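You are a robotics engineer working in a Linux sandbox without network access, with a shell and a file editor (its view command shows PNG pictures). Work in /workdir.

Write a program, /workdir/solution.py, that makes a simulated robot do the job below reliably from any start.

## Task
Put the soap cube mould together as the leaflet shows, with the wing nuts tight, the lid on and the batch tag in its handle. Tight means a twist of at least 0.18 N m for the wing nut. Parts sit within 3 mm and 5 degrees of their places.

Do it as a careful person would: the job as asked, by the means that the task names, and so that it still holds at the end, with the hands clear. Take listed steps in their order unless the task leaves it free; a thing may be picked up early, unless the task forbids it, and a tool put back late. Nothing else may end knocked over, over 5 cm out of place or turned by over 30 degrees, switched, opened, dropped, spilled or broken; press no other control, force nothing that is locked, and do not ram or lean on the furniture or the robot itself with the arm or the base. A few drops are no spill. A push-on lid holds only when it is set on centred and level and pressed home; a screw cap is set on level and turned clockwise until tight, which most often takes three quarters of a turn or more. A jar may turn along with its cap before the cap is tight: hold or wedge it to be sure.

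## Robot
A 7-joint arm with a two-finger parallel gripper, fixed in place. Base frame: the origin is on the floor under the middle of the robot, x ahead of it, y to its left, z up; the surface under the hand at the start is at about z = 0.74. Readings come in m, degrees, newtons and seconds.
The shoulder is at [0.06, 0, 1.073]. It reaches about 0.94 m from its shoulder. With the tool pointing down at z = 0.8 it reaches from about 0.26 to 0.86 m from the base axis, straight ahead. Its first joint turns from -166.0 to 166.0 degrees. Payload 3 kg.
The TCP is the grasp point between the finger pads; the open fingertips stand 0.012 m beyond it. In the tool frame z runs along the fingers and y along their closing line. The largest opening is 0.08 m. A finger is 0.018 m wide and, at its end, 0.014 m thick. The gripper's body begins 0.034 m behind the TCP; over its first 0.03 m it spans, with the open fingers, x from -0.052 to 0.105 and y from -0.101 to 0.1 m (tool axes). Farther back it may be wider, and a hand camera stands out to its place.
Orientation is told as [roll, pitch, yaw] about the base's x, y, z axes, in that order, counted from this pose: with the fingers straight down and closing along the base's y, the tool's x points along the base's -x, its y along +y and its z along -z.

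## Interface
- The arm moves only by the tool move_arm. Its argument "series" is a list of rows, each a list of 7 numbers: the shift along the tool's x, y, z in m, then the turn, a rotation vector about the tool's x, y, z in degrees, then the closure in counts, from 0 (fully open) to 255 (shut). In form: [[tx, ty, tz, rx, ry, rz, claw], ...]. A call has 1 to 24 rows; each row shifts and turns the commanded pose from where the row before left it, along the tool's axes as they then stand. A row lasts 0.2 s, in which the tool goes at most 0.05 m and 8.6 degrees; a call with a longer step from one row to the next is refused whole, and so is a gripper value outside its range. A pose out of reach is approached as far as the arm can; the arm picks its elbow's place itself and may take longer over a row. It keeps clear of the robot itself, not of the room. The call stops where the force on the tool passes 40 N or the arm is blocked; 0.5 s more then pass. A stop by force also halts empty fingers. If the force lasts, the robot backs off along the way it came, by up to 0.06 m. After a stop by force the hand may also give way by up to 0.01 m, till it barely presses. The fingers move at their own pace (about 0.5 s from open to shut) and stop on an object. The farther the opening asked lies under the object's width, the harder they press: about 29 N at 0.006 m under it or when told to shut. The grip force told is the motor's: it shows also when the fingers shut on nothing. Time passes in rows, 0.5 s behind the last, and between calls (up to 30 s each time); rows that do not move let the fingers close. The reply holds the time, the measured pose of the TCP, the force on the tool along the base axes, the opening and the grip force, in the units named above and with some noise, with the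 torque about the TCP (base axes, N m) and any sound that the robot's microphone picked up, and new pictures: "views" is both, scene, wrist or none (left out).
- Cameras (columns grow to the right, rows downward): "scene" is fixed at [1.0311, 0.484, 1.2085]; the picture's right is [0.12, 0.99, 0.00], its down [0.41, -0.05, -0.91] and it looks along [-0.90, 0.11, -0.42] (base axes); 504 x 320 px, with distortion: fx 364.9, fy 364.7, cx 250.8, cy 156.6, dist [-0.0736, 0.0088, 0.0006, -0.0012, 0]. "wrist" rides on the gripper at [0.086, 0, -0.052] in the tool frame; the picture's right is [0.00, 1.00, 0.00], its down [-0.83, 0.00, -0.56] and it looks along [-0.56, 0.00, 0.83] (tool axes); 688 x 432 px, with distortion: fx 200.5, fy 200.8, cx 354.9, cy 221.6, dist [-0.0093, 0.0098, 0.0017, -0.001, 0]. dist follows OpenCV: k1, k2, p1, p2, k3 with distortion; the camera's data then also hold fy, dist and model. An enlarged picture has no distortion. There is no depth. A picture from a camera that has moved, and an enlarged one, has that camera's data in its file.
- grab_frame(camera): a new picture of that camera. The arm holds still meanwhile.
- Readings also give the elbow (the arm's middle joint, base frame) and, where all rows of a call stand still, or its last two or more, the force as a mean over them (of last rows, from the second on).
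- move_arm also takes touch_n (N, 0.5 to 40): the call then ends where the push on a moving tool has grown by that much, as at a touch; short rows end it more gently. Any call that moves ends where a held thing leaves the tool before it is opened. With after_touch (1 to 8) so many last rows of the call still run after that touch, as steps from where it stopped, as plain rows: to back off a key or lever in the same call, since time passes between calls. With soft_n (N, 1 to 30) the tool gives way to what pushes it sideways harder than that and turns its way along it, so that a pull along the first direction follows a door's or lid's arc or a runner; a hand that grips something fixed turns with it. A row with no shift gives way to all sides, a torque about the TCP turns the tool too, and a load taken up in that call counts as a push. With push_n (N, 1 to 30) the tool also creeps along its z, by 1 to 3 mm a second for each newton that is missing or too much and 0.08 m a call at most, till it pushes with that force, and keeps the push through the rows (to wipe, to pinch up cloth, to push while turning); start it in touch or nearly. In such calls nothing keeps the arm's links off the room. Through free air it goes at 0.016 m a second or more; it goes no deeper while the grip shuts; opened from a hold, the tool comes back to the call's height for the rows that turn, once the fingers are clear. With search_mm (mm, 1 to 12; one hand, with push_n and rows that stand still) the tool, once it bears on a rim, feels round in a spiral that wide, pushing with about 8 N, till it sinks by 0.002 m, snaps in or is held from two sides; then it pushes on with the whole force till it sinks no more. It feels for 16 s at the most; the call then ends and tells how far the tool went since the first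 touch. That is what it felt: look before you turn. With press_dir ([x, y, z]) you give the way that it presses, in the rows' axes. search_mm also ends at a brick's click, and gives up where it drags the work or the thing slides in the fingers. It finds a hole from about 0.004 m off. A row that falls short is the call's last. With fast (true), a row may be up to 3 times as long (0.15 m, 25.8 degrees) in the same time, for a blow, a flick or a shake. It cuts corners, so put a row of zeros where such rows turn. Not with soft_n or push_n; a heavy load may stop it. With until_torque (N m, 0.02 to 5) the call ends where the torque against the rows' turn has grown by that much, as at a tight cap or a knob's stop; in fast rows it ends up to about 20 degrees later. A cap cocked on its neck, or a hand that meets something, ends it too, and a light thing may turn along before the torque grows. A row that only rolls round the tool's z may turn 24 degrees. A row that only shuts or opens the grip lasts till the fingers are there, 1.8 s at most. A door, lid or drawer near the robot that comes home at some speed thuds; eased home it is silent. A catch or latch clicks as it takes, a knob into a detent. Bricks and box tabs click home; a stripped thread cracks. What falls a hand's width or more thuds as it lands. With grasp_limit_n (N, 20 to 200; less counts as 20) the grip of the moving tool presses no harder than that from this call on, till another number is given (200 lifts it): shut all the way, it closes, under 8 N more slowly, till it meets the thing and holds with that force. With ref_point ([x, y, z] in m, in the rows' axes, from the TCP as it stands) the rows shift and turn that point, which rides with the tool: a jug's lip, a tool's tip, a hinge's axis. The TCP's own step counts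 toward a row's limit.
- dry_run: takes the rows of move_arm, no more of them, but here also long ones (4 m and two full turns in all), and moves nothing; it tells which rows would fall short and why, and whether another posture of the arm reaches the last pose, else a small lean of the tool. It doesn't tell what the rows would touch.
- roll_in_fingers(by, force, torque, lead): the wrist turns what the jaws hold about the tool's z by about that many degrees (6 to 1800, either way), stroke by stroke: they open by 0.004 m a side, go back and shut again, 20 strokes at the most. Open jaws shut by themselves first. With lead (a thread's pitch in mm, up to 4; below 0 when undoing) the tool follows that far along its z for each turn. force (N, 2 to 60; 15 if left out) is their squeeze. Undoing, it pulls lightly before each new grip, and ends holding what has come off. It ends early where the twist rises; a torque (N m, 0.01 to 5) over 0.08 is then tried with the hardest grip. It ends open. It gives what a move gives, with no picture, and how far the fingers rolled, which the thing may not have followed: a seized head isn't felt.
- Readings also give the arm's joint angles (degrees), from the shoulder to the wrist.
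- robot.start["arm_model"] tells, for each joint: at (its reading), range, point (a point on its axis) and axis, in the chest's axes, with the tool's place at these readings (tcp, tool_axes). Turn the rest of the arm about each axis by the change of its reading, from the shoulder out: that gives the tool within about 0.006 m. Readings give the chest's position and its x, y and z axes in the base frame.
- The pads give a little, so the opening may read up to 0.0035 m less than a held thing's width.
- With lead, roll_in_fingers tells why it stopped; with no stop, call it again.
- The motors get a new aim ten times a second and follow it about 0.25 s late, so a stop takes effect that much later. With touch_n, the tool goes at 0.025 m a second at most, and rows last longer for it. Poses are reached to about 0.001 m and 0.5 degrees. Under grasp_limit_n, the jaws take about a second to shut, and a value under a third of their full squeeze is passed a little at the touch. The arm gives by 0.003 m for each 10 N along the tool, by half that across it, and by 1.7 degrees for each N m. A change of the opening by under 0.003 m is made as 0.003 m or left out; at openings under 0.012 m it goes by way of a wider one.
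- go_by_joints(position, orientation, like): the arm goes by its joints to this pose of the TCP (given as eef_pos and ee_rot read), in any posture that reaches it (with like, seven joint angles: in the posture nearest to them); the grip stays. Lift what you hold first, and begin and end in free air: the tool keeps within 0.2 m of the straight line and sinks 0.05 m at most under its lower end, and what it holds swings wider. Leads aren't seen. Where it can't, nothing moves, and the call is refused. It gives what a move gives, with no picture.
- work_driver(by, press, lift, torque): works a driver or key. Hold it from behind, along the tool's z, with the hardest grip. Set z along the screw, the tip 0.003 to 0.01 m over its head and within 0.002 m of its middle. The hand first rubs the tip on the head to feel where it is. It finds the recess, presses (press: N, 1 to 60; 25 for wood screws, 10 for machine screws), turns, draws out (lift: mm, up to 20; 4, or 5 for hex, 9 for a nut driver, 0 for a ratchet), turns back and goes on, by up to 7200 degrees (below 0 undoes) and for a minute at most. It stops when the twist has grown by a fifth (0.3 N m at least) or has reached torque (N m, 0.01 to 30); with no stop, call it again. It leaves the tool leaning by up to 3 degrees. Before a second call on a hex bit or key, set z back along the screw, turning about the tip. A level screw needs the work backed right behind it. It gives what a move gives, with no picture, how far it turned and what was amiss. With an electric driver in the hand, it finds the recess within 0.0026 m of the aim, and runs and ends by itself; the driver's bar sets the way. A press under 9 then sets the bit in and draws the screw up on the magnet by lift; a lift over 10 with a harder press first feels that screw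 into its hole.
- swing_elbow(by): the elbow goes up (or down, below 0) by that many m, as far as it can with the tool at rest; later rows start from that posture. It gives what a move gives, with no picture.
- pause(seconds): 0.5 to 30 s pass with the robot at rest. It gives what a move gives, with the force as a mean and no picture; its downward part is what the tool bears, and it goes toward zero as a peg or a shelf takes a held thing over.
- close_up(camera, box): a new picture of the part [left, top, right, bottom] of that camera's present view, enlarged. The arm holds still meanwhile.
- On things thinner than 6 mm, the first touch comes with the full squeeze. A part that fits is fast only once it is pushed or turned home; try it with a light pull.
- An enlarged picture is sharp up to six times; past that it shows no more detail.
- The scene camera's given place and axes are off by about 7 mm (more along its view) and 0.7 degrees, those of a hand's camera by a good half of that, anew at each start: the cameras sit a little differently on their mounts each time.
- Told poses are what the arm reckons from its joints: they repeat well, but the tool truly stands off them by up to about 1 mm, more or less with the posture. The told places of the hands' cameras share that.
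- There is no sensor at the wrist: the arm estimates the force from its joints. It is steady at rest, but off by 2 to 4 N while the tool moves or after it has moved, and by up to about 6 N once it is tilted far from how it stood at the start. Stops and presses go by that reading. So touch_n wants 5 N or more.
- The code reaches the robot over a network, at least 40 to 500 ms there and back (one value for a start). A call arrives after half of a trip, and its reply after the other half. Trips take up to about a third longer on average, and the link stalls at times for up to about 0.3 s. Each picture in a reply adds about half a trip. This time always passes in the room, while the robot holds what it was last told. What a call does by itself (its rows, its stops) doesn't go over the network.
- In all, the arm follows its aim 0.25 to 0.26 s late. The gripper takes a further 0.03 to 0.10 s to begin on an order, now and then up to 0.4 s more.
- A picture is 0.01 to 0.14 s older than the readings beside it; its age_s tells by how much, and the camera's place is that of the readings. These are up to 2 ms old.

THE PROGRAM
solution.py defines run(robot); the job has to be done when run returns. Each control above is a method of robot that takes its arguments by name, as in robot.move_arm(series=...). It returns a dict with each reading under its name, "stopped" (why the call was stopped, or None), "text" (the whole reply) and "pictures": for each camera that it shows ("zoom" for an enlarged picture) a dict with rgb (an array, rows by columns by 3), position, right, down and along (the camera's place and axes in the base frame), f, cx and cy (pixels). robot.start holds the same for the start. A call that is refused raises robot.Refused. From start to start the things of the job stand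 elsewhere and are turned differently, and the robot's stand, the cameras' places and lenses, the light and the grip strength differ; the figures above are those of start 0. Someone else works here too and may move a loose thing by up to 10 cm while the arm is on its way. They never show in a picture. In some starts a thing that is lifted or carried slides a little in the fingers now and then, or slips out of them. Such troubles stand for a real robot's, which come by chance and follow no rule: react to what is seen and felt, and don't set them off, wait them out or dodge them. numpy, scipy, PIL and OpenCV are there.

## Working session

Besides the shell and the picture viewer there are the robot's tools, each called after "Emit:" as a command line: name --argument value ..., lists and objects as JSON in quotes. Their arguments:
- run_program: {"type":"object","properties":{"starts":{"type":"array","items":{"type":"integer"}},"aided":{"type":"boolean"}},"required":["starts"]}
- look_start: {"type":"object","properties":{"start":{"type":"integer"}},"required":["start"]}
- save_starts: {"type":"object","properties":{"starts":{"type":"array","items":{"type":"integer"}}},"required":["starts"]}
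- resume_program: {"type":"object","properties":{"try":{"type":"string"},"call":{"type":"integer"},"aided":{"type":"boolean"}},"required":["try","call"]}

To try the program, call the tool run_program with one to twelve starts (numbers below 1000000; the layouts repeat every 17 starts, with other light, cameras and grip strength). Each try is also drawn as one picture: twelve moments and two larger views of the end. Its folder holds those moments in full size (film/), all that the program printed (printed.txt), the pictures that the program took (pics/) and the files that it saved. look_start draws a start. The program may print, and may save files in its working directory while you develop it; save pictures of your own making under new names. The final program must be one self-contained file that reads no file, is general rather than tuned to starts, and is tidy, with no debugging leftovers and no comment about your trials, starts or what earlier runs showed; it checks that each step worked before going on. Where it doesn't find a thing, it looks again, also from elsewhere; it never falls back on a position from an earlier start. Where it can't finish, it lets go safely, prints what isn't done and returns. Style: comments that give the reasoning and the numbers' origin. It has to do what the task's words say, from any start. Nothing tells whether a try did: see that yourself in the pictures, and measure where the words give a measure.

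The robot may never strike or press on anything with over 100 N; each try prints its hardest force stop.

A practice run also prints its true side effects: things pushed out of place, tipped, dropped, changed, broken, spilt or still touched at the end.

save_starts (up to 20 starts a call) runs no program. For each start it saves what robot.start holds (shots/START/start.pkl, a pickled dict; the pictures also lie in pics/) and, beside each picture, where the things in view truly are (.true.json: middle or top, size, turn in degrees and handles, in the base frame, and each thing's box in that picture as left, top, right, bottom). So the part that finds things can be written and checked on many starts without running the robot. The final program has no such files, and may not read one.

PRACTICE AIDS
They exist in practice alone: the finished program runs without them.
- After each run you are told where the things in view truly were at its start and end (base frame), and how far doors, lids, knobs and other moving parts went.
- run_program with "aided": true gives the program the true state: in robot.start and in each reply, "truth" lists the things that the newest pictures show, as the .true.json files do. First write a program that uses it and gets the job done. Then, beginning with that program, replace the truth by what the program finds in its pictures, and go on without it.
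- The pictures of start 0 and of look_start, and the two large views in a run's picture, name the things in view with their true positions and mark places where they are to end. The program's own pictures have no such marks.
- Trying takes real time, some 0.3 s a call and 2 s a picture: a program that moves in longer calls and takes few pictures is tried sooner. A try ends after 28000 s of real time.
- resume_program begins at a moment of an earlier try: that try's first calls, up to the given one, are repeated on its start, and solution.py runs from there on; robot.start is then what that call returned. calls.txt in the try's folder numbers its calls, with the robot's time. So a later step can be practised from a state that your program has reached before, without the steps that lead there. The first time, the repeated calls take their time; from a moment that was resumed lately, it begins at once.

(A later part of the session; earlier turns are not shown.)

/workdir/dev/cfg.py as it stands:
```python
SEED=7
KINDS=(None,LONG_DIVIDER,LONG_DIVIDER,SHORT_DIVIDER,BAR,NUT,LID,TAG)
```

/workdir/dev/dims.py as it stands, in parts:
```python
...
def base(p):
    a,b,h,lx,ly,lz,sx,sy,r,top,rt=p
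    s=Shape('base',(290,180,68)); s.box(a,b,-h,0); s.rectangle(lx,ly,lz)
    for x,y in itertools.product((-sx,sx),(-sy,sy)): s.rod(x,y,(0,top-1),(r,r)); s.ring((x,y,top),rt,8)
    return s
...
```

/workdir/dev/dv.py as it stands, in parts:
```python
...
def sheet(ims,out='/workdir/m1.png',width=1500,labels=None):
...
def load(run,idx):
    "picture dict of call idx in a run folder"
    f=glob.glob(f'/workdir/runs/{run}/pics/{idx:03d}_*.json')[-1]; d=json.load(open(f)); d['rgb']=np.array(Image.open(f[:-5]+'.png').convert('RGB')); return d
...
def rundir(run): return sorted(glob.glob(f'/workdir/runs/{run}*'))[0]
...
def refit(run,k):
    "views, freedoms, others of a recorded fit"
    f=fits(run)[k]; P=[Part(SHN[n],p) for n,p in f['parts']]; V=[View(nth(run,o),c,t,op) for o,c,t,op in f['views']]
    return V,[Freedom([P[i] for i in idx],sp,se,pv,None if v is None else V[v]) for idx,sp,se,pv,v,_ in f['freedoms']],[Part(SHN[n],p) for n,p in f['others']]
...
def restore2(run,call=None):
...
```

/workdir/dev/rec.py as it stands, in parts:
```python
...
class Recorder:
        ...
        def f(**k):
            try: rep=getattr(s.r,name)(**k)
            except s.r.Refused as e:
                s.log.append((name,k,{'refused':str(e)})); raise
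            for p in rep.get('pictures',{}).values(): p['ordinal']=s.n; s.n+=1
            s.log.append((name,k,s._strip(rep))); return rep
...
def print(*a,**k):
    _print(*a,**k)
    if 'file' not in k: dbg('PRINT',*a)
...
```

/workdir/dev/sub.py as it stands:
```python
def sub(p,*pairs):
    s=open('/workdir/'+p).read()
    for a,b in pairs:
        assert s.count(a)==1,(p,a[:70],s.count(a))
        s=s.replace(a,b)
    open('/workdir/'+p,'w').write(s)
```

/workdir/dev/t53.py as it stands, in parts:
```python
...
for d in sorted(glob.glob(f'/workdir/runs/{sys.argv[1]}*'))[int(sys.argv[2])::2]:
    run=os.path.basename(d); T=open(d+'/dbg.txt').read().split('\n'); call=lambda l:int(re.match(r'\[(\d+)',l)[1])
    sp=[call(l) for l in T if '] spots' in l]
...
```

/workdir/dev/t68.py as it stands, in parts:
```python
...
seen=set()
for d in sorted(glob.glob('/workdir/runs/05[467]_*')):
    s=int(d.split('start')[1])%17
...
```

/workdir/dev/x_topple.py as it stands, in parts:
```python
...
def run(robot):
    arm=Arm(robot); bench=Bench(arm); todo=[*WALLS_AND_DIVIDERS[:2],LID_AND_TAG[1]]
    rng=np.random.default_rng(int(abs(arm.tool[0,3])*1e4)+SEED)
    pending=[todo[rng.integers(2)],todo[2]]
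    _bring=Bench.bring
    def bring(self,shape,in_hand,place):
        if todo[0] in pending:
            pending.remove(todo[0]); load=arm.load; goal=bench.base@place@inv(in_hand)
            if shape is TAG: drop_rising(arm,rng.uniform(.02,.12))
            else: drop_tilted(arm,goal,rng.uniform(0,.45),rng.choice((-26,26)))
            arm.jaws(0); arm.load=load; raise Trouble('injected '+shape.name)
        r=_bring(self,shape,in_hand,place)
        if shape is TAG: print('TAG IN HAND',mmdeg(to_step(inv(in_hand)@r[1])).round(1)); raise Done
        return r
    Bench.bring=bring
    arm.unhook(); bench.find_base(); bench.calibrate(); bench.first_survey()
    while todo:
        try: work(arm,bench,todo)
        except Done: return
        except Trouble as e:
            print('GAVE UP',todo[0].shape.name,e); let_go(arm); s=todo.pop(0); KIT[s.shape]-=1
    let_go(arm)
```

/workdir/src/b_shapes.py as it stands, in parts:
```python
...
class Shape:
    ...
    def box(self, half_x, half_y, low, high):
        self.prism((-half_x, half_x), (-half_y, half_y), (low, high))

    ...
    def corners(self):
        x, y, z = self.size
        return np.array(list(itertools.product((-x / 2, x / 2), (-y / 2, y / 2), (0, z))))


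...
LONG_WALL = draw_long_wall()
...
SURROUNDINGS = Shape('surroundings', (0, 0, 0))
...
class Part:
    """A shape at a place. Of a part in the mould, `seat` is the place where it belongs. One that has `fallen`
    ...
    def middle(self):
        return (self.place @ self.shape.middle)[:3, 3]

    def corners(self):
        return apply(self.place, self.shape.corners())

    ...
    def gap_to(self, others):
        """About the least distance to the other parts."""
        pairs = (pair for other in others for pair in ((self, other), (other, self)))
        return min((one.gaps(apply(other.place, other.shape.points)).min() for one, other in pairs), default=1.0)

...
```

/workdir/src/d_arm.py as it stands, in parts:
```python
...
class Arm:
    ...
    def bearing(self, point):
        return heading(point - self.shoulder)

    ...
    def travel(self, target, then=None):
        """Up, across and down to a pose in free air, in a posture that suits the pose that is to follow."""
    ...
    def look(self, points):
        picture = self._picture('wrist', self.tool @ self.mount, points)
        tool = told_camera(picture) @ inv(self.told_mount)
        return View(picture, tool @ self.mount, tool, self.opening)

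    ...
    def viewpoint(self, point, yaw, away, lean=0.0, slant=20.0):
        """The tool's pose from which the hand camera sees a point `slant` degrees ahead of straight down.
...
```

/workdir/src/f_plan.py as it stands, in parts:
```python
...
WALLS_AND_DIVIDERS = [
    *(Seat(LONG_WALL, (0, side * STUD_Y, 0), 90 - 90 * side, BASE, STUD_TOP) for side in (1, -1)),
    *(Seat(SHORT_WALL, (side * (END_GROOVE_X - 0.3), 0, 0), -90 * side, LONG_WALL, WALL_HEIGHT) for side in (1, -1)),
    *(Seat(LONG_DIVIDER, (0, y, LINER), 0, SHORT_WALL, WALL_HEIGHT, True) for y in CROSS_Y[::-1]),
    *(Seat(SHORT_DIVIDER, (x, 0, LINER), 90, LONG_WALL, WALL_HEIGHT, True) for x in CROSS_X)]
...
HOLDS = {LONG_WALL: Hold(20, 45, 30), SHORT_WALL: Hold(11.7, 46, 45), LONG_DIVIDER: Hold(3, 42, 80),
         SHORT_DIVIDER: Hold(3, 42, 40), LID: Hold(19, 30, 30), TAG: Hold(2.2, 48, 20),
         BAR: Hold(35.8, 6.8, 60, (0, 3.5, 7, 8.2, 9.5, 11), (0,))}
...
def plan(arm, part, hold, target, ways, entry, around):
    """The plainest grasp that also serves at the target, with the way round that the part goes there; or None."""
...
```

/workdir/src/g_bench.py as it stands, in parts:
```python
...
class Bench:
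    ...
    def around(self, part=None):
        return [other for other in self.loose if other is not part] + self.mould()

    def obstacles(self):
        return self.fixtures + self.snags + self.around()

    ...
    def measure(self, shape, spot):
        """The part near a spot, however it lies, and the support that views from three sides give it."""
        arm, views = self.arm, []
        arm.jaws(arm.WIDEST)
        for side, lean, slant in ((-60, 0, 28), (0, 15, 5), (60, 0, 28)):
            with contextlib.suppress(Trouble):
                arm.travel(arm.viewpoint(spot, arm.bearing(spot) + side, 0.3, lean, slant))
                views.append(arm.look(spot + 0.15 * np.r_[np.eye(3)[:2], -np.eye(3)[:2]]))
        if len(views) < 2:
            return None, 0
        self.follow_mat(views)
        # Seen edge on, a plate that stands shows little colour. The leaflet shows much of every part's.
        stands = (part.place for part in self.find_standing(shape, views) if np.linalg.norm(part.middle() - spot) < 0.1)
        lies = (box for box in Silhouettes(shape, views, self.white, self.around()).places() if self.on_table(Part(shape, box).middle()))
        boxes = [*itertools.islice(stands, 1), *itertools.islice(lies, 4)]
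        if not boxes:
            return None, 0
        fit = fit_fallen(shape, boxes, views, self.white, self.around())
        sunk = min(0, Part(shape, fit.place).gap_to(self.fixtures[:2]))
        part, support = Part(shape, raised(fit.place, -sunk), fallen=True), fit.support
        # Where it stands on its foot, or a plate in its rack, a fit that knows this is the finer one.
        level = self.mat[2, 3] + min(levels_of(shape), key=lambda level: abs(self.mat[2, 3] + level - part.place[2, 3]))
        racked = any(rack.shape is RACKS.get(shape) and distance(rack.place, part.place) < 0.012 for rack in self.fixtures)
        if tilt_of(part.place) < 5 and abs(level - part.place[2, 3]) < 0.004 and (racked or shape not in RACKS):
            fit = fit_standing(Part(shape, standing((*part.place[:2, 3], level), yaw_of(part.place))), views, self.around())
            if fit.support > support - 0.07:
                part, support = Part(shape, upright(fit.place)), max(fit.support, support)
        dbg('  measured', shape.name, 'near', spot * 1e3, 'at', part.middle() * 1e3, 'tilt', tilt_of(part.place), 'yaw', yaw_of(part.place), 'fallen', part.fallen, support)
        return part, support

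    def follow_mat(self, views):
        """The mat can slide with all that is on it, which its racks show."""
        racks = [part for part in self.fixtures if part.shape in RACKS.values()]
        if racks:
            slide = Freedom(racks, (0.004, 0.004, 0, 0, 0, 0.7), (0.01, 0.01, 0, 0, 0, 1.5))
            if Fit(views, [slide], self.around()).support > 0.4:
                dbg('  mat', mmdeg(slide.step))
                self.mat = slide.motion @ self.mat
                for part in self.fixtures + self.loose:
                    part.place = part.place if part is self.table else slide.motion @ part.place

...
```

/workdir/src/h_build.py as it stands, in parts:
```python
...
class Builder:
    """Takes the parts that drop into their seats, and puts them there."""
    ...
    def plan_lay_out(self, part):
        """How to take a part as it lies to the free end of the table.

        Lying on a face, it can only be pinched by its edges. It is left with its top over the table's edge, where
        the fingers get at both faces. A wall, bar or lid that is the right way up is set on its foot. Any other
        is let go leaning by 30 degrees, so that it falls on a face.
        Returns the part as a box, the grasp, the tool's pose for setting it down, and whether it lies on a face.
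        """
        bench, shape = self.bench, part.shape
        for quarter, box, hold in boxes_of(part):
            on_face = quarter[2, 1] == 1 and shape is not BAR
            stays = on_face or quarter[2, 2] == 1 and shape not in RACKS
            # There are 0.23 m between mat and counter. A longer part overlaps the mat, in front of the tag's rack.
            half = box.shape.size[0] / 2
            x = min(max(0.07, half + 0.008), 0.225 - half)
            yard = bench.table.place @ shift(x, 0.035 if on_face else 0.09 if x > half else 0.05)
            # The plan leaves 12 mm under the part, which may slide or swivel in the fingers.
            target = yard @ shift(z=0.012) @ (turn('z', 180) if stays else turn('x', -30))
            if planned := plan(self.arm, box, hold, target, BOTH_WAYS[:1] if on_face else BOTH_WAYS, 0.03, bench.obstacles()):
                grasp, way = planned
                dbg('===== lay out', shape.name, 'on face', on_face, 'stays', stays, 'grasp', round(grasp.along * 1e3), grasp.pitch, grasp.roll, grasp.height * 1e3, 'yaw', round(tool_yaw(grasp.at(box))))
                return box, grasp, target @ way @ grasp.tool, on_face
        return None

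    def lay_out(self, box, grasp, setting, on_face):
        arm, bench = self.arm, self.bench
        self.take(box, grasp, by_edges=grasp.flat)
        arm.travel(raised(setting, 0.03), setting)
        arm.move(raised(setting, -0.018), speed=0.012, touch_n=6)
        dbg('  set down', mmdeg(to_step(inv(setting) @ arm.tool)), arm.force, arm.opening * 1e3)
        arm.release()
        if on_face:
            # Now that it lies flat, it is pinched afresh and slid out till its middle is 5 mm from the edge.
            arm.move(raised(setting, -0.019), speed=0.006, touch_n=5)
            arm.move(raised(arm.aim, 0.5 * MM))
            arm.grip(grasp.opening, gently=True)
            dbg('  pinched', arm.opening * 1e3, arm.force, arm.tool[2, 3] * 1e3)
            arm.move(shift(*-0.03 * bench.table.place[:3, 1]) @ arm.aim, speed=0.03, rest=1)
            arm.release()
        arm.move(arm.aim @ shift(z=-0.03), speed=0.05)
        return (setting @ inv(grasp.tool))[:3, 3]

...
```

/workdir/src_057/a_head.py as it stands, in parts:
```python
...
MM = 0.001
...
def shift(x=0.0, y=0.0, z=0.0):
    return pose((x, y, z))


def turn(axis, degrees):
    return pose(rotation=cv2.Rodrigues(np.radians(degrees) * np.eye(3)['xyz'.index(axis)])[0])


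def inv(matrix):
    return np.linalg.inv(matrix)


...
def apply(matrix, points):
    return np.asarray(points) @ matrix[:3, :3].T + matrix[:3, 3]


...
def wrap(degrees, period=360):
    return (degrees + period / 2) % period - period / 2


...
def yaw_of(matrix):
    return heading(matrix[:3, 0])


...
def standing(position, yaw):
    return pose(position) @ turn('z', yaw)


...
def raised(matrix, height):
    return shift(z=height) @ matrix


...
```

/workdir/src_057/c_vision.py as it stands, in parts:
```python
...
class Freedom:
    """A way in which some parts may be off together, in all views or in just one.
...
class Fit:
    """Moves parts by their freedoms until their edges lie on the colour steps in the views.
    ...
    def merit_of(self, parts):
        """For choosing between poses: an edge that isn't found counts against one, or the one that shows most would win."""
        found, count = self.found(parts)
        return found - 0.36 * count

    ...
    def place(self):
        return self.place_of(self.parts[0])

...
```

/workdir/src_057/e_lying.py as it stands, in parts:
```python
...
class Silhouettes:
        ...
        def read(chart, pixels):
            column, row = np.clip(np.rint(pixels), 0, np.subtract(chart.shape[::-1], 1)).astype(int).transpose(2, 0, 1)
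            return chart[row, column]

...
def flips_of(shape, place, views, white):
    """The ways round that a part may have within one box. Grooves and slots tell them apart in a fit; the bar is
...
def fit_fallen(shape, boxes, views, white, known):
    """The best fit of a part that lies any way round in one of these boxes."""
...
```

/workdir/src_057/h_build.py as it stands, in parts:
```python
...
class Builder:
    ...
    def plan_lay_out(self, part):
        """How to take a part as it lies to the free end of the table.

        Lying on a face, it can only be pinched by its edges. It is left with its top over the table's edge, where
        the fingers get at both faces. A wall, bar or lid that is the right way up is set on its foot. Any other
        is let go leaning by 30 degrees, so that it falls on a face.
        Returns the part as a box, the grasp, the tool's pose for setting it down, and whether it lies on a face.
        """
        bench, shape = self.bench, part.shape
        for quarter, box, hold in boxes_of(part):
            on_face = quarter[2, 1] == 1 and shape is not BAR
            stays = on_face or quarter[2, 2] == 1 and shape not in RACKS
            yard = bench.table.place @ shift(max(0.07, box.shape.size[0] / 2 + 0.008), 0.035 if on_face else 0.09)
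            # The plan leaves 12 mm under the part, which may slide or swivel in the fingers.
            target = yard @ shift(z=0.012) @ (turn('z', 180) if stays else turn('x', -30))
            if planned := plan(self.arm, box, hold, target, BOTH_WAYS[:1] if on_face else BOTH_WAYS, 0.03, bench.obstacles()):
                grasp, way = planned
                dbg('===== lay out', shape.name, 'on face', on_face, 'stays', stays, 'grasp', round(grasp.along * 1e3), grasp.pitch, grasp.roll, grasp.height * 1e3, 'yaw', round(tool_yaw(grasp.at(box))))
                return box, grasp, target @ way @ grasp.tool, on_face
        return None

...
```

```bash
cd /workdir && cat src/e_lying.py
```

```text
# ------------------------------------------------------------------------- parts that have fallen

# The base's two colours. The tag's face is a deeper yellow than its top edge.
BOARD, LINING = draw_plain('board', (290, 180, 16.5)), draw_plain('liner', (200, 120, LINER))
FACE_TONES = {**TONES, TAG: (0.13, -0.87, -0.04), BOARD: TONES[BASE], LINING: (0, 0, 0), NUT: STEEL}
HANDLE_MIDDLE, HANDLE_SIZE = np.array([(0, 0, 5), (92, 19, 26)]) * MM  # from the lid's middle


class Silhouettes:
    """Scores the ways that a part may lie, by how much of its colour it covers and by the edges on its outline.

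    The part is taken for a plain box. Of the lid only the handle has a colour.
    """

    def __init__(self, shape, views, white, known):
        self.shape = shape
        centre, size = (HANDLE_MIDDLE, HANDLE_SIZE) if shape is LID else (0, shape.size)
        points, normals = [], []  # patches of the box's faces; a normal's length is its patch's area
        for axis, side in itertools.product(range(3), (-1, 1)):
            counts = np.where(np.arange(3) == axis, 1, np.minimum(np.ceil(size / 0.012), 8))
            grid = np.array(list(itertools.product(*((np.arange(count) + 0.5) / count - 0.5 for count in counts))))
            grid[:, axis] = side / 2
            points.append(centre + grid * size)
            normals.append(np.tile(np.eye(3)[axis] * side * np.prod(size) / size[axis] / len(grid), (len(grid), 1)))
        drawing, every = (shape, 3) if shape is LID else (draw_plain('box', size / MM, 25), 1)
        self.points, self.normals, self.outline, self.reaches = (np.float32(each) for each in (
            np.concatenate(points), np.concatenate(normals), apply(inv(shape.middle), drawing.points)[::every], drawing.reaches[::every]))
        self.charts = [self._charts(view, white, known) for view in views]

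    def _charts(self, view, white, known):
        """What each pixel gives for being covered, and for lying on the outline."""
        per_mm = view.per_mm(view.ground(view.extent / 2, TABLE + 0.03))
        tone = np.subtract(FACE_TONES[self.shape], (0, 0, 0.3))  # most faces get less light than the top
        alike = np.minimum(2 * likeness(cv2.GaussianBlur(view.rgb, None, 0.7), tone, white, 0.09, 0.6), 1).astype(np.float32)
        # The colour says little where a known part has it too, or in a patch that is wider than any part.
        explained = np.zeros_like(alike)
        base = next(part for part in known if part.shape is BASE)
        for part in [Part(BOARD, raised(base.place, -BOARD.size[2])), Part(LINING, base.place), *known]:
            pixels = view.project(part.corners())
            if part is not base and np.abs(pixels).max() < 5 * view.extent[0]:
                same = np.linalg.norm(np.subtract(FACE_TONES[part.shape], tone)[:2]) < 0.1
                cv2.fillConvexPoly(explained, cv2.convexHull(np.rint(pixels).astype(np.int32)), int(same))
        explained = np.maximum(ndimage.maximum_filter(explained, int(4 * per_mm) + 1),
                               ndimage.grey_opening(ndimage.median_filter(alike, 3), int(65 * per_mm)))
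        shows = view.shows(np.stack(np.meshgrid(*map(np.arange, view.extent)), axis=-1))
        cover = (alike * (1 - 0.85 * explained) - 0.5 * (1 - alike)) * shows
        return view, cv2.GaussianBlur(cover, None, 2.5 * per_mm) * shows, view.edge_chart(per_mm, 1.5) * shows

    def scores(self, middles, rotations):
        """In square metres of well coloured face; an edge is worth a strip of 6 mm."""
        rotations, middles = np.float32(rotations.as_matrix()).transpose(0, 2, 1), np.float32(middles[:, None])
        points, outline, total = self.points @ rotations + middles, self.outline @ rotations + middles, 0

        def read(chart, pixels):
            column, row = np.clip(np.rint(pixels), 0, np.subtract(chart.shape[::-1], 1)).astype(int).transpose(2, 0, 1)
            return chart[row, column]

        for view, cover, edges in self.charts:
            areas = np.maximum(np.sum(self.normals @ rotations * unit(view.eye - middles), axis=-1), 0)
            pixels = view.project(outline)
            along = (view.project(outline + self.reaches @ rotations) - pixels) @ (1, 1j)
            agreement = np.real(-np.conj(along ** 2) / np.abs(along ** 2 + 1e-9) * read(edges, pixels))
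            total += np.sum(read(cover, view.project(points)) * areas, axis=1) + 0.04 * agreement @ np.linalg.norm(self.reaches, axis=1)
        # Its lowest point lies between the table and the top of the mould.
        lowest = outline[..., 2].min(axis=1)
        return total / len(self.charts) - 0.1 * np.abs(lowest - np.clip(lowest, TABLE, TABLE + 0.085))

    def places(self):
        """Places that differ by 8 mm or more, the best first.

        6000 are strewn over the coloured pixels. The better ones then try random steps, which shrink from 12 mm to 1 mm.
        """
        random, middles = np.random.default_rng(0), []
        for view, cover, _ in self.charts:
            weights = np.maximum(cover.ravel().astype(float) - 0.1, 1e-9)
            rows, columns = np.unravel_index(random.choice(cover.size, 6000 // len(self.charts), p=weights / weights.sum()), cover.shape)
            middles.extend(view.ground(np.c_[columns, rows], TABLE + random.uniform(0.005, 0.11, len(rows))))
        middles, count = np.array(middles), len(middles)
        rolls = random.normal(0, 15, count) if self.shape is LID else random.uniform(0, 180, count)
        rotations = Rotation.from_euler('ZYX', np.c_[random.uniform(0, 180, count), random.normal(0, 20, count), rolls], degrees=True)
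        scores = self.scores(middles, rotations)
        for generation, reach in enumerate(np.geomspace(0.012, 0.001, 40)):
            count = max(40, int(300 * 0.85 ** generation))
            tries = 1200 // count
            parents = np.repeat(np.argsort(-scores)[:count], tries)
            steps = random.normal(0, reach, (len(parents), 6)) * (random.random((len(parents), 6)) < 0.5)
            steps[::tries] = 0
            middles = middles[parents] + rotations[parents].apply(steps[:, :3] * (1.5, 1, 1))
            rotations = rotations[parents] * Rotation.from_rotvec(steps[:, 3:] / self.shape.radii)
            scores = self.scores(middles, rotations)
            fittest = scores.reshape(count, tries).argmax(axis=1) + np.arange(count) * tries
            middles, rotations, scores = middles[fittest], rotations[fittest], scores[fittest]
        found = []
        for index in np.argsort(-scores):
            place = pose(middles[index], rotations[index].as_matrix()) @ inv(self.shape.middle)
            corners = apply(place, self.shape.corners())
            if all(np.linalg.norm(corners[:, None] - other, axis=2).min(axis=1).max() > 0.008 for other in found):
                found.append(corners)
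                yield place


def ink_on(tag, views, white):
    """How much print shows where a tag at this place has its first line; its foot is blank."""
    line, ink = apply(tag, np.array([[(x, 0, z) for x in range(-32, 33)] for z in range(34, 48)]) * MM), 0
    for view in views:
        colours = view.sample(view.project(line))
        paper = ndimage.grey_closing(colours, (7, 7, 1))
        ink += np.sum(likeness(paper, FACE_TONES[TAG], white, 0.2, 1.0) * (1 - colours[..., 1] / (paper[..., 1] + 1)))
    return ink


def flips_of(shape, place, views, white):
    """The ways round that a part may have within one box. Grooves and slots tell them apart in a fit; the bar is
    alike on both sides."""
    flips = [place @ shape.middle @ flip @ inv(shape.middle) for flip in (np.eye(4), *(turn(axis, 180) for axis in 'zxy'))]
    if shape is TAG:
        return [max(flips, key=lambda flip: ink_on(flip, views, white))]
    return [max(flips, key=lambda flip: flip[2, 2])] if shape in (BAR, LID) else flips


def fit_fallen(shape, boxes, views, white, known):
    """The best fit of a part that lies any way round in one of these boxes."""
    spread, fits = np.r_[np.full(3, 0.004), np.degrees(0.004 / shape.radii)], []
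    for box in boxes:
        for place in flips_of(shape, box, views, white):
            for search in ((0.008, 0.003, 0.003, 0, 0, 0), None, None):
                fit = Fit(views, [Freedom([Part(shape, place)], spread, search, place @ shape.middle)], known)
                place = fit.place
            fits.append(fit)
    return max(fits, key=lambda fit: fit.merit_of(fit.parts))
```

```bash
cd /workdir && cat > dev/t69.py <<'E'
exec(open('/workdir/dev/dv.py').read())
ims=[];lab=[]
for run,ks in (('060_start9',(141,210,220)),('060_start16',(121,172))):
    for k in ks:
        V,F,O=refit(run,k)
        if k==220: v=V[:2]
        elif k==172: v=V[:3]
        else: v=V[1:2] if k!=210 else V[:2]
        for x in v: ims.append(cv2.resize(np.clip(x.rgb*1.1,0,255).astype(np.uint8),(495,311))); lab.append(f'{run} {k}')
sheet(ims,labels=lab)
E
python3 dev/t69.py
```

```text
(no output)
```

View /workdir/m1.png

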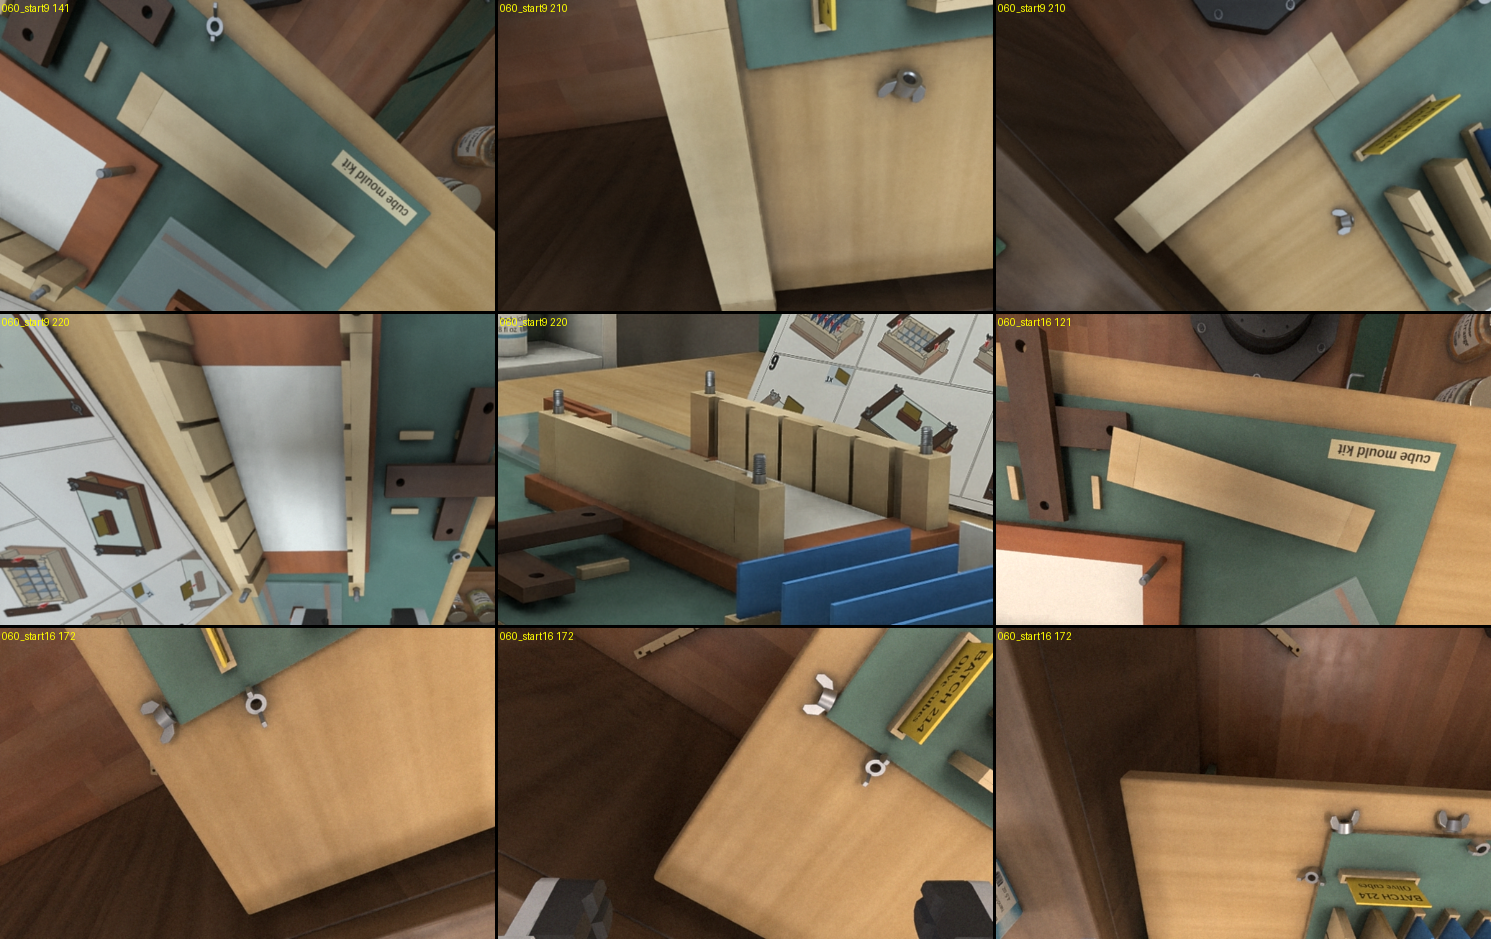

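```bash
cd /workdir && cat > dev/t70.py <<'E'
exec(open('/workdir/dev/dv.py').read())
import re
seen=set()
for d in sorted(glob.glob('/workdir/runs/05[467]_*')):
    s=int(d.split('start')[1])%17
    if s in seen: continue
    seen.add(s); run=os.path.basename(d); arm,bench,L=restore2(run,120); T=inv(bench.table.place)
    txt=open(d+'/dbg.txt').read(); txt=txt[txt.index('spots'):]; txt=txt[:txt.index('survey')]
    N=[np.array(m.split(),float)*MM for m in re.findall(r'nut \[([^\]]*)\]',txt)]
    print(s,[tuple(int(v) for v in apply(T,n)[:2]*1e3) for n in N if apply(T,n)[0]>-.09],end=' | ')
print()
def dbg(*a): pass
for run in ('060_start1','060_start2','060_start3','060_start9','060_start12','060_start16'):
    for l in open(rundir(run)+'/dbg.txt'):
        if 'measured long wall' in l and float(l.split()[-1])>.7:
            k=int(l.split('|')[1].split(']')[0]); 
            for kk in range(k,k-4,-1):
                V,F,O=refit(run,kk)
                if len(F[0].parts)==1: break
            fit=Fit(V,F,O); out=[]
            for pl in flips_of(LONG_WALL,fit.place,V,None):
                sp=np.r_[np.full(3,.004),np.degrees(.004/LONG_WALL.radii)]
                for _ in range(2): f=Fit(V,[Freedom([Part(LONG_WALL,pl)],sp,None,pl@LONG_WALL.middle)],O); pl=f.place
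                out.append((round(pl[2,1]),round(f.merit_of(f.parts),1)))
            print(run,k,out)
E
python3 dev/t70.py; grep -n "def merit_of" -B22 -A8 src/c_vision.py
```

```text
15 [(-82, 32)] | 16 [(-4, 27), (8, 96)] | 0 [] | 1 [(-48, 48)] | 2 [] | 3 [(-89, 51), (-40, 25)] | 4 [] | 5 [] | 6 [] | 12 [(7, 150), (8, 309)] | 13 [] | 14 [(-82, 45)] | 9 [(19, 141)] | 7 [(38, 106)] | 8 [(18, 196)] | 10 [(-12, 44)] | 11 [] | 
060_start1 135 [(1, np.float64(233.9)), (-1, np.float64(132.0)), (-1, np.float64(158.6)), (1, np.float64(267.6))]
060_start1 188 [(1, np.float64(220.9)), (-1, np.float64(95.4)), (-1, np.float64(98.3)), (1, np.float64(237.2))]
060_start2 159 [(1, np.float64(102.0)), (-1, np.float64(364.4)), (-1, np.float64(398.9)), (1, np.float64(90.0))]
060_start2 212 [(1, np.float64(191.4)), (-1, np.float64(362.6)), (-1, np.float64(391.6)), (1, np.float64(202.6))]
060_start3 131 [(0, np.float64(199.9)), (0, np.float64(403.9)), (0, np.float64(346.1)), (0, np.float64(164.3))]
060_start9 141 [(1, np.float64(178.7)), (-1, np.float64(71.2)), (-1, np.float64(62.1)), (1, np.float64(167.4))]
060_start9 210 [(1, np.float64(193.0)), (-1, np.float64(93.9)), (-1, np.float64(89.1)), (1, np.float64(190.0))]
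060_start12 155 [(1, np.float64(104.7)), (-1, np.float64(154.2)), (-1, np.float64(125.9)), (1, np.float64(110.0))]
060_start12 230 [(1, np.float64(216.8)), (-1, np.float64(416.1)), (-1, np.float64(414.7)), (1, np.float64(227.9))]
060_start12 307 [(1, np.float64(127.1)), (-1, np.float64(403.2)), (-1, np.float64(438.1)), (1, np.float64(114.4))]
060_start16 121 [(1, np.float64(310.7)), (-1, np.float64(205.5)), (-1, np.float64(167.4)), (1, np.float64(270.7))]
188-            if freedom.search is not None:
189-                self._search(freedom)
190-        for slack in (0.8 * MM, 0.25 * MM):
191-            self._settle(slack)
192-
193-    def place_of(self, part, view=None):
194-        place = part.place
195-        for freedom in reversed(self.freedoms):
196-            if freedom.moves(part, view):
197-                place = freedom.motion @ place
198-        return place
199-
200-    def found(self, parts):
201-        """How many visible edge pieces of these parts were found, and how many there are."""
202-        mine = np.isin(self.owners, [self.parts.index(part) for part in parts])
203-        return self.weights[mine].sum(), mine.sum()
204-
205-    def support_of(self, parts):
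206-        """The share of their visible edges that was found, 0 to 1; a handful of edges proves nothing."""
207-        found, count = self.found(parts)
208-        return found / max(count, 20)
209-
210:    def merit_of(self, parts):
211-        """For choosing between poses: an edge that isn't found counts against one, or the one that shows most would win."""
212-        found, count = self.found(parts)
213-        return found - 0.36 * count
214-
215-    @property
216-    def place(self):
217-        return self.place_of(self.parts[0])
218-
```

```bash
cd /workdir && cat > /tmp/e1.py <<'E'
exec(open('/workdir/dev/sub.py').read())
sub('src/h_build.py',
("""        Returns the part as a box, the grasp, the tool's pose for setting it down, and whether it lies on a face.
""","""        Returns the part as a box, the grasp, the tool's pose for setting it down, and whether it is then to be slid out.
"""),
("""            # There are 0.23 m between mat and counter. A longer part overlaps the mat, in front of the tag's rack.
            half = box.shape.size[0] / 2
            x = min(max(0.07, half + 0.008), 0.225 - half)
            yard = bench.table.place @ shift(x, 0.035 if on_face else 0.09 if x > half else 0.05)
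""","""            yard = bench.table.place @ shift(max(0.07, box.shape.size[0] / 2 + 0.008), 0.035 if on_face else 0.09)
            if shape is LONG_WALL:
                # There are only 0.23 m between mat and counter, so it lies askew, with one end off the table.
                yard = bench.table.place @ standing((0.086, 0.008 if on_face else 0.035, 0), 15)
"""),
("return box, grasp, target @ way @ grasp.tool, on_face","return box, grasp, target @ way @ grasp.tool, on_face and shape is not LONG_WALL"),
("def lay_out(self, box, grasp, setting, on_face):","def lay_out(self, box, grasp, setting, slide_out):"),
("""        if on_face:
            # Now""","""        if slide_out:
            # Now"""))
sub('src/g_bench.py',
("""        sunk = min(0, Part(shape, fit.place).gap_to(self.fixtures[:2]))
        part, support = Part(shape, raised(fit.place, -sunk), fallen=True), fit.support
""","""        place = self.tell_top(fit.place) if shape is LONG_WALL and fit.place[2, 1] > 0.7 and fit.support > 0.6 else fit.place
        sunk = min(0, Part(shape, place).gap_to(self.fixtures[:2]))
        part, support = Part(shape, raised(place, -sunk), fallen=True), fit.support
"""),
("""    def follow_mat(self, views):
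""","""    def tell_top(self, place):
        \"\"\"A long wall that lies on its grooves shows only from the side which edge has their wider mouths.\"\"\"
        arm, wall = self.arm, Part(LONG_WALL, place)
        outward = arm.bearing(wall.middle())
        arm.travel(arm.viewpoint(wall.middle(), outward + wrap(yaw_of(place) + 90 - outward, 180), 0.27, slant=45))
        seen = fit_fallen(LONG_WALL, [place], [arm.look(apply(place, LONG_WALL.corners() * (0.6, 1, 1)))], self.white, self.around()).place
        dbg('  top', seen[:3, 2] @ place[:3, 2], seen[2, 1])
        return place if seen[:3, 2] @ place[:3, 2] > 0 else place @ LONG_WALL.middle @ turn('y', 180) @ inv(LONG_WALL.middle)

    def follow_mat(self, views):
"""))
E
python3 /tmp/e1.py; cat > dev/t68.py <<'E'
# toppled long walls: is there a lay-out plan, and a grasp at the table's edge afterwards?
exec(open('/workdir/dev/dv.py').read())
def dbg(*a): pass
seen=set()
for d in sorted(glob.glob('/workdir/runs/05[467]_*')):
    s=int(d.split('start')[1])%17
    if s in seen or s%2!=int(sys.argv[1]): continue
    seen.add(s); run=os.path.basename(d); S=pickle.load(open(d+'/states.pkl','rb')); arm,bench,L=restore2(run,min(S)); B=Builder(arm,bench); arm.surroundings=[Part(SURROUNDINGS,bench.mat)]
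    print(s,end=' '); shape=LONG_WALL; L_,T_,H_=shape.size
    for face in (0,180):
        p=Part(shape,bench.table.place@standing((.086,.008,0),15)@shift(0,H_/2,T_/2)@turn('x',90)@turn('z',face),fallen=True)
        for seat in WALLS_AND_DIVIDERS[:2]:
            r=plan(arm,p,HOLDS[shape],bench.base@seat.place,seat.ways,seat.entry,bench.obstacles()); print('-' if not r else (round(r[0].along*1e3),r[0].pitch,r[0].end),end=' ')
    w=[p for p in bench.loose if p.shape is LONG_WALL]; bench.loose=[p for p in bench.loose if p.shape is not LONG_WALL]
    for x in (90,-90):
        p=Part(shape,bench.mat@shift(-.3,-.15,T_/2)@turn('x',x),fallen=True); print('lay',bool(B.plan_lay_out(p)),end=' ')
    print(flush=True)
E
(python3 dev/t68.py 0 > /tmp/a.txt & python3 dev/t68.py 1 > /tmp/b.txt; wait); cat /tmp/a.txt /tmp/b.txt
```

```text
16 (-18, -4, 0) (-18, -4, 0) (18, 4, 180) (18, 4, 180) lay True lay True 
0 (-30, -8, 0) (-30, -8, 0) (30, 8, 180) (30, 8, 180) lay True lay True 
2 (-24, -4, 0) (-24, -4, 0) (12, 0, 180) (24, 4, 180) lay True lay True 
4 (-18, 0, 0) (-18, 0, 0) (18, 0, 180) (18, 0, 180) lay True lay True 
6 (-18, -4, 0) (-18, -4, 0) (18, 4, 180) (18, 4, 180) lay True lay True 
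12 (-30, 0, 0) (-30, 0, 0) (30, 0, 180) (30, 0, 180) lay True lay True 
14 (-6, -8, 0) (-6, -8, 0) (6, 8, 180) (6, 8, 180) lay True lay True 
8 (-18, 0, 0) (-18, 0, 0) (18, 0, 180) (18, 0, 180) lay True lay True 
10 (-18, 0, 0) (-18, 0, 0) (18, 0, 180) (18, 0, 180) lay True lay True 
15 (-24, 4, 0) (-24, 4, 0) (24, -4, 180) (24, -4, 180) lay True lay True 
1 (-30, -8, 0) (-30, -8, 0) (30, 8, 180) (30, 8, 180) lay True lay True 
3 (-18, 0, 0) (-18, 0, 0) (18, 0, 180) (18, 0, 180) lay True lay True 
5 (-30, 0, 0) (-30, 0, 0) (30, 0, 180) (30, 0, 180) lay True lay True 
13 (-18, 4, 0) (-18, 4, 0) (18, -4, 180) (18, -4, 180) lay True lay True 
9 (-18, 0, 0) (-18, 0, 0) (18, 0, 180) (18, 0, 180) lay True lay True 
7 (-30, -4, 0) (-30, -4, 0) - (30, 4, 180) lay True lay True 
11 (-24, 4, 0) (-24, 4, 0) (24, -4, 180) (24, -4, 180) lay True lay True 
```

```bash
cd /workdir && sed -i 's/0.008 if on_face else 0.035, 0), 15)/0.006 if on_face else 0.035, 0), 15)/' src/h_build.py && sed -i 's/(.086,.008,0)/(.086,.007,0)/' dev/t68.py && (python3 dev/t68.py 0 > /tmp/a.txt & python3 dev/t68.py 1 > /tmp/b.txt; wait); grep -h " - \|False" /tmp/a.txt /tmp/b.txt; sed -i 's/todo=\[\*WALLS_AND_DIVIDERS\[:2\],LID_AND_TAG\[1\]\]/todo=[*WALLS_AND_DIVIDERS[:2]]/; s/pending=\[todo\[rng.integers(2)\],todo\[2\]\]/pending=list(todo)/' dev/x_topple.py && python3 dev/build.py dev/cfg.py dev/x_topple.py && echo built
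```

```text
7 (-30, -4, 0) (-30, -4, 0) - (30, 4, 180) lay True lay True 
built
```

Emit:
run_program --starts '[16,9,7,10]'

```text
start 16: the program ran to its end; ended at 486 s after 249 calls; force stops 0; side effects: none; picture: runs/061_start16/film.png
truly, at the start (base frame, m): cube mould base middle [0.215, 0.67, 0.793], turned 0.0 degrees; long mould wall middle [-0.151, 0.554, 0.774], turned -3.0 degrees; short mould wall middle [0.57, 0.605, 0.774], turned -90.0 degrees; long divider middle [0.51, 0.75, 0.771], turned 0.0 degrees; clamp bar middle [0.215, 0.535, 0.762], turned 90.0 degrees; long mould wall middle [-0.149, 0.477, 0.774], turned -10.0 degrees; short mould wall middle [0.615, 0.605, 0.774], turned 90.0 degrees; long divider middle [0.51, 0.708, 0.771], turned 0.0 degrees; clamp bar middle [0.215, 0.473, 0.762], turned 90.0 degrees; short divider middle [0.4, 0.605, 0.771], turned 90.0 degrees; short divider middle [0.441, 0.605, 0.771], turned 90.0 degrees; short divider middle [0.482, 0.605, 0.771], turned 90.0 degrees; short divider middle [0.523, 0.605, 0.771], turned 90.0 degrees; mould lid middle [-0.14, 0.731, 0.767], turned -53.0 degrees; batch tag middle [0.585, 0.49, 0.774], turned 0.0 degrees; wing nut middle [0.641, 0.42, 0.747], turned 5.0 degrees
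truly, at the end (base frame, m): cube mould base middle [0.215, 0.67, 0.793], turned 0.0 degrees; long mould wall middle [0.216, 0.74, 0.794], turned 180.0 degrees; short mould wall middle [0.57, 0.605, 0.774], turned -90.0 degrees; long divider middle [0.51, 0.75, 0.771], turned 0.0 degrees; clamp bar middle [0.216, 0.482, 0.772], turned 1.0 degrees; long mould wall middle [0.216, 0.6, 0.794], turned 180.0 degrees; short mould wall middle [0.615, 0.605, 0.774], turned 90.0 degrees; long divider middle [0.51, 0.708, 0.771], turned 0.0 degrees; clamp bar middle [0.215, 0.474, 0.762], turned 91.0 degrees; short divider middle [0.4, 0.605, 0.771], turned 90.0 degrees; short divider middle [0.441, 0.605, 0.771], turned 90.0 degrees; short divider middle [0.482, 0.605, 0.771], turned 90.0 degrees; short divider middle [0.523, 0.605, 0.771], turned 90.0 degrees; mould lid middle [-0.14, 0.731, 0.767], turned -53.0 degrees; batch tag middle [0.585, 0.49, 0.774], turned 0.0 degrees; wing nut middle [0.638, 0.424, 0.747], turned 11.0 degrees
injected long wall; looking again
injected long wall; looking again
real s 527 cpu 108

start 9: the program ran to its end; ended at 871 s after 393 calls; force stops 0; side effects: none; picture: runs/061_start9/film.png
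truly, at the start (base frame, m): cube mould base middle [0.411, 0.601, 0.793], turned -45.0 degrees; long mould wall middle [0.139, 0.724, 0.774], turned -45.0 degrees; short mould wall middle [0.617, 0.304, 0.774], turned -135.0 degrees; long divider middle [0.677, 0.449, 0.771], turned -45.0 degrees; clamp bar middle [0.316, 0.505, 0.762], turned 45.0 degrees; long mould wall middle [0.1, 0.685, 0.774], turned 135.0 degrees; short mould wall middle [0.649, 0.272, 0.774], turned 45.0 degrees; long divider middle [0.647, 0.419, 0.771], turned -45.0 degrees; clamp bar middle [0.272, 0.461, 0.762], turned 45.0 degrees; short divider middle [0.496, 0.424, 0.771], turned 45.0 degrees; short divider middle [0.525, 0.395, 0.771], turned 45.0 degrees; short divider middle [0.554, 0.366, 0.771], turned 45.0 degrees; short divider middle [0.583, 0.337, 0.771], turned 45.0 degrees; mould lid middle [0.237, 0.827, 0.767], turned -47.0 degrees; batch tag middle [0.546, 0.212, 0.774], turned -45.0 degrees; wing nut middle [0.165, 0.527, 0.758], turned -106.0 degrees
truly, at the end (base frame, m): cube mould base middle [0.41, 0.6, 0.793], turned -45.0 degrees; long mould wall middle [0.459, 0.65, 0.794], turned -45.0 degrees; short mould wall middle [0.617, 0.304, 0.774], turned -135.0 degrees; long divider middle [0.677, 0.449, 0.771], turned -45.0 degrees; clamp bar middle [0.279, 0.466, 0.772], turned -45.0 degrees; long mould wall middle [0.592, 0.053, 0.75], turned -30.0 degrees; short mould wall middle [0.649, 0.272, 0.774], turned 45.0 degrees; long divider middle [0.647, 0.419, 0.771], turned -45.0 degrees; clamp bar middle [0.272, 0.461, 0.762], turned 45.0 degrees; short divider middle [0.496, 0.424, 0.771], turned 45.0 degrees; short divider middle [0.525, 0.395, 0.771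], turned 45.0 degrees; short divider middle [0.554, 0.366, 0.771], turned 45.0 degrees; short divider middle [0.583, 0.337, 0.771], turned 45.0 degrees; mould lid middle [0.237, 0.827, 0.767], turned -47.0 degrees; batch tag middle [0.546, 0.212, 0.774], turned -45.0 degrees; wing nut middle [0.165, 0.527, 0.758], turned -106.0 degrees
injected long wall; looking again
injected long wall; looking again
the fingers met something beside the long wall; looking again
the hand finds no room at the long wall; looking again
GAVE UP long wall the hand finds no room at the long wall
real s 904 cpu 284

start 7: the program ran to its end; ended at 1274 s after 486 calls; force stops 1, the hardest at 45 N; side effects: none; picture: runs/061_start7/film.png
truly, at the start (base frame, m): cube mould base middle [0.145, 0.729, 0.793], turned -2.0 degrees; long mould wall middle [-0.139, 0.635, 0.774], turned -2.0 degrees; short mould wall middle [0.497, 0.65, 0.774], turned -92.0 degrees; long divider middle [0.443, 0.797, 0.771], turned -2.0 degrees; clamp bar middle [0.14, 0.594, 0.762], turned 88.0 degrees; long mould wall middle [-0.141, 0.58, 0.774], turned 178.0 degrees; short mould wall middle [0.542, 0.648, 0.774], turned 88.0 degrees; long divider middle [0.441, 0.755, 0.771], turned -2.0 degrees; clamp bar middle [0.137, 0.532, 0.762], turned 88.0 degrees; short divider middle [0.327, 0.656, 0.771], turned 88.0 degrees; short divider middle [0.368, 0.655, 0.771], turned 88.0 degrees; short divider middle [0.409, 0.653, 0.771], turned 88.0 degrees; short divider middle [0.45, 0.652, 0.771], turned 88.0 degrees; mould lid middle [-0.18, 0.781, 0.767], turned -94.0 degrees; batch tag middle [0.507, 0.534, 0.774], turned -2.0 degrees; wing nut middle [0.288, 0.494, 0.758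], turned 55.0 degrees
truly, at the end (base frame, m): cube mould base middle [0.145, 0.729, 0.793], turned -2.0 degrees; long mould wall middle [0.643, 0.473, 0.75], turned 12.0 degrees; short mould wall middle [0.497, 0.65, 0.774], turned -92.0 degrees; long divider middle [0.443, 0.797, 0.771], turned -2.0 degrees; clamp bar middle [0.138, 0.54, 0.772], turned -2.0 degrees; long mould wall middle [0.143, 0.659, 0.794], turned 178.0 degrees; short mould wall middle [0.542, 0.648, 0.774], turned 88.0 degrees; long divider middle [0.441, 0.755, 0.771], turned -2.0 degrees; clamp bar middle [0.137, 0.532, 0.762], turned 88.0 degrees; short divider middle [0.327, 0.656, 0.771], turned 88.0 degrees; short divider middle [0.368, 0.655, 0.771], turned 88.0 degrees; short divider middle [0.409, 0.653, 0.771], turned 88.0 degrees; short divider middle [0.45, 0.652, 0.771], turned 88.0 degrees; mould lid middle [-0.18, 0.781, 0.767], turned -94.0 degrees; batch tag middle [0.507, 0.534, 0.774], turned -2.0 degrees; wing nut middle [0.289, 0.495, 0.758], turned 55.0 degrees
injected long wall; looking again
no grasp on the long wall serves at its seat; looking again
the long wall is not where it was moved to; looking again
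GAVE UP long wall the hand finds no room at the long wall
injected long wall; looking again
real s 1710 cpu 925

start 10: the program ran to its end; ended at 574 s after 270 calls; force stops 0; side effects: none; picture: runs/061_start10/film.png
truly, at the start (base frame, m): cube mould base middle [0.155, 0.721, 0.793], turned 0.0 degrees; long mould wall middle [-0.125, 0.615, 0.774], turned 0.0 degrees; short mould wall middle [0.51, 0.657, 0.774], turned -90.0 degrees; long divider middle [0.449, 0.802, 0.771], turned 0.0 degrees; clamp bar middle [0.155, 0.586, 0.762], turned 90.0 degrees; long mould wall middle [-0.161, 0.526, 0.774], turned 24.0 degrees; short mould wall middle [0.555, 0.658, 0.774], turned 90.0 degrees; long divider middle [0.449, 0.76, 0.771], turned 0.0 degrees; clamp bar middle [0.155, 0.524, 0.762], turned 90.0 degrees; short divider middle [0.34, 0.657, 0.771], turned 90.0 degrees; short divider middle [0.381, 0.657, 0.771], turned 90.0 degrees; short divider middle [0.422, 0.657, 0.771], turned 90.0 degrees; short divider middle [0.463, 0.657, 0.771], turned 90.0 degrees; mould lid middle [-0.187, 0.769, 0.767], turned 107.0 degrees; batch tag middle [0.525, 0.542, 0.774], turned 0.0 degrees; wing nut middle [0.421, 0.476, 0.747], turned -7.0 degrees
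truly, at the end (base frame, m): cube mould base middle [0.155, 0.721, 0.793], turned 0.0 degrees; long mould wall middle [0.154, 0.791, 0.794], turned 0.0 degrees; short mould wall middle [0.51, 0.657, 0.774], turned -90.0 degrees; long divider middle [0.449, 0.802, 0.771], turned 0.0 degrees; clamp bar middle [0.155, 0.532, 0.772], turned 0.0 degrees; long mould wall middle [0.154, 0.651, 0.794], turned -180.0 degrees; short mould wall middle [0.555, 0.658, 0.774], turned 90.0 degrees; long divider middle [0.449, 0.76, 0.771], turned 0.0 degrees; clamp bar middle [0.155, 0.524, 0.762], turned 90.0 degrees; short divider middle [0.34, 0.657, 0.771], turned 90.0 degrees; short divider middle [0.381, 0.657, 0.771], turned 90.0 degrees; short divider middle [0.422, 0.657, 0.771], turned 90.0 degrees; short divider middle [0.463, 0.657, 0.771], turned 90.0 degrees; mould lid middle [-0.187, 0.769, 0.767], turned 107.0 degrees; batch tag middle [0.525, 0.542, 0.774], turned 0.0 degrees; wing nut middle [0.421, 0.476, 0.747], turned -7.0 degrees
injected long wall; looking again
injected long wall; looking again
real s 588 cpu 128
```

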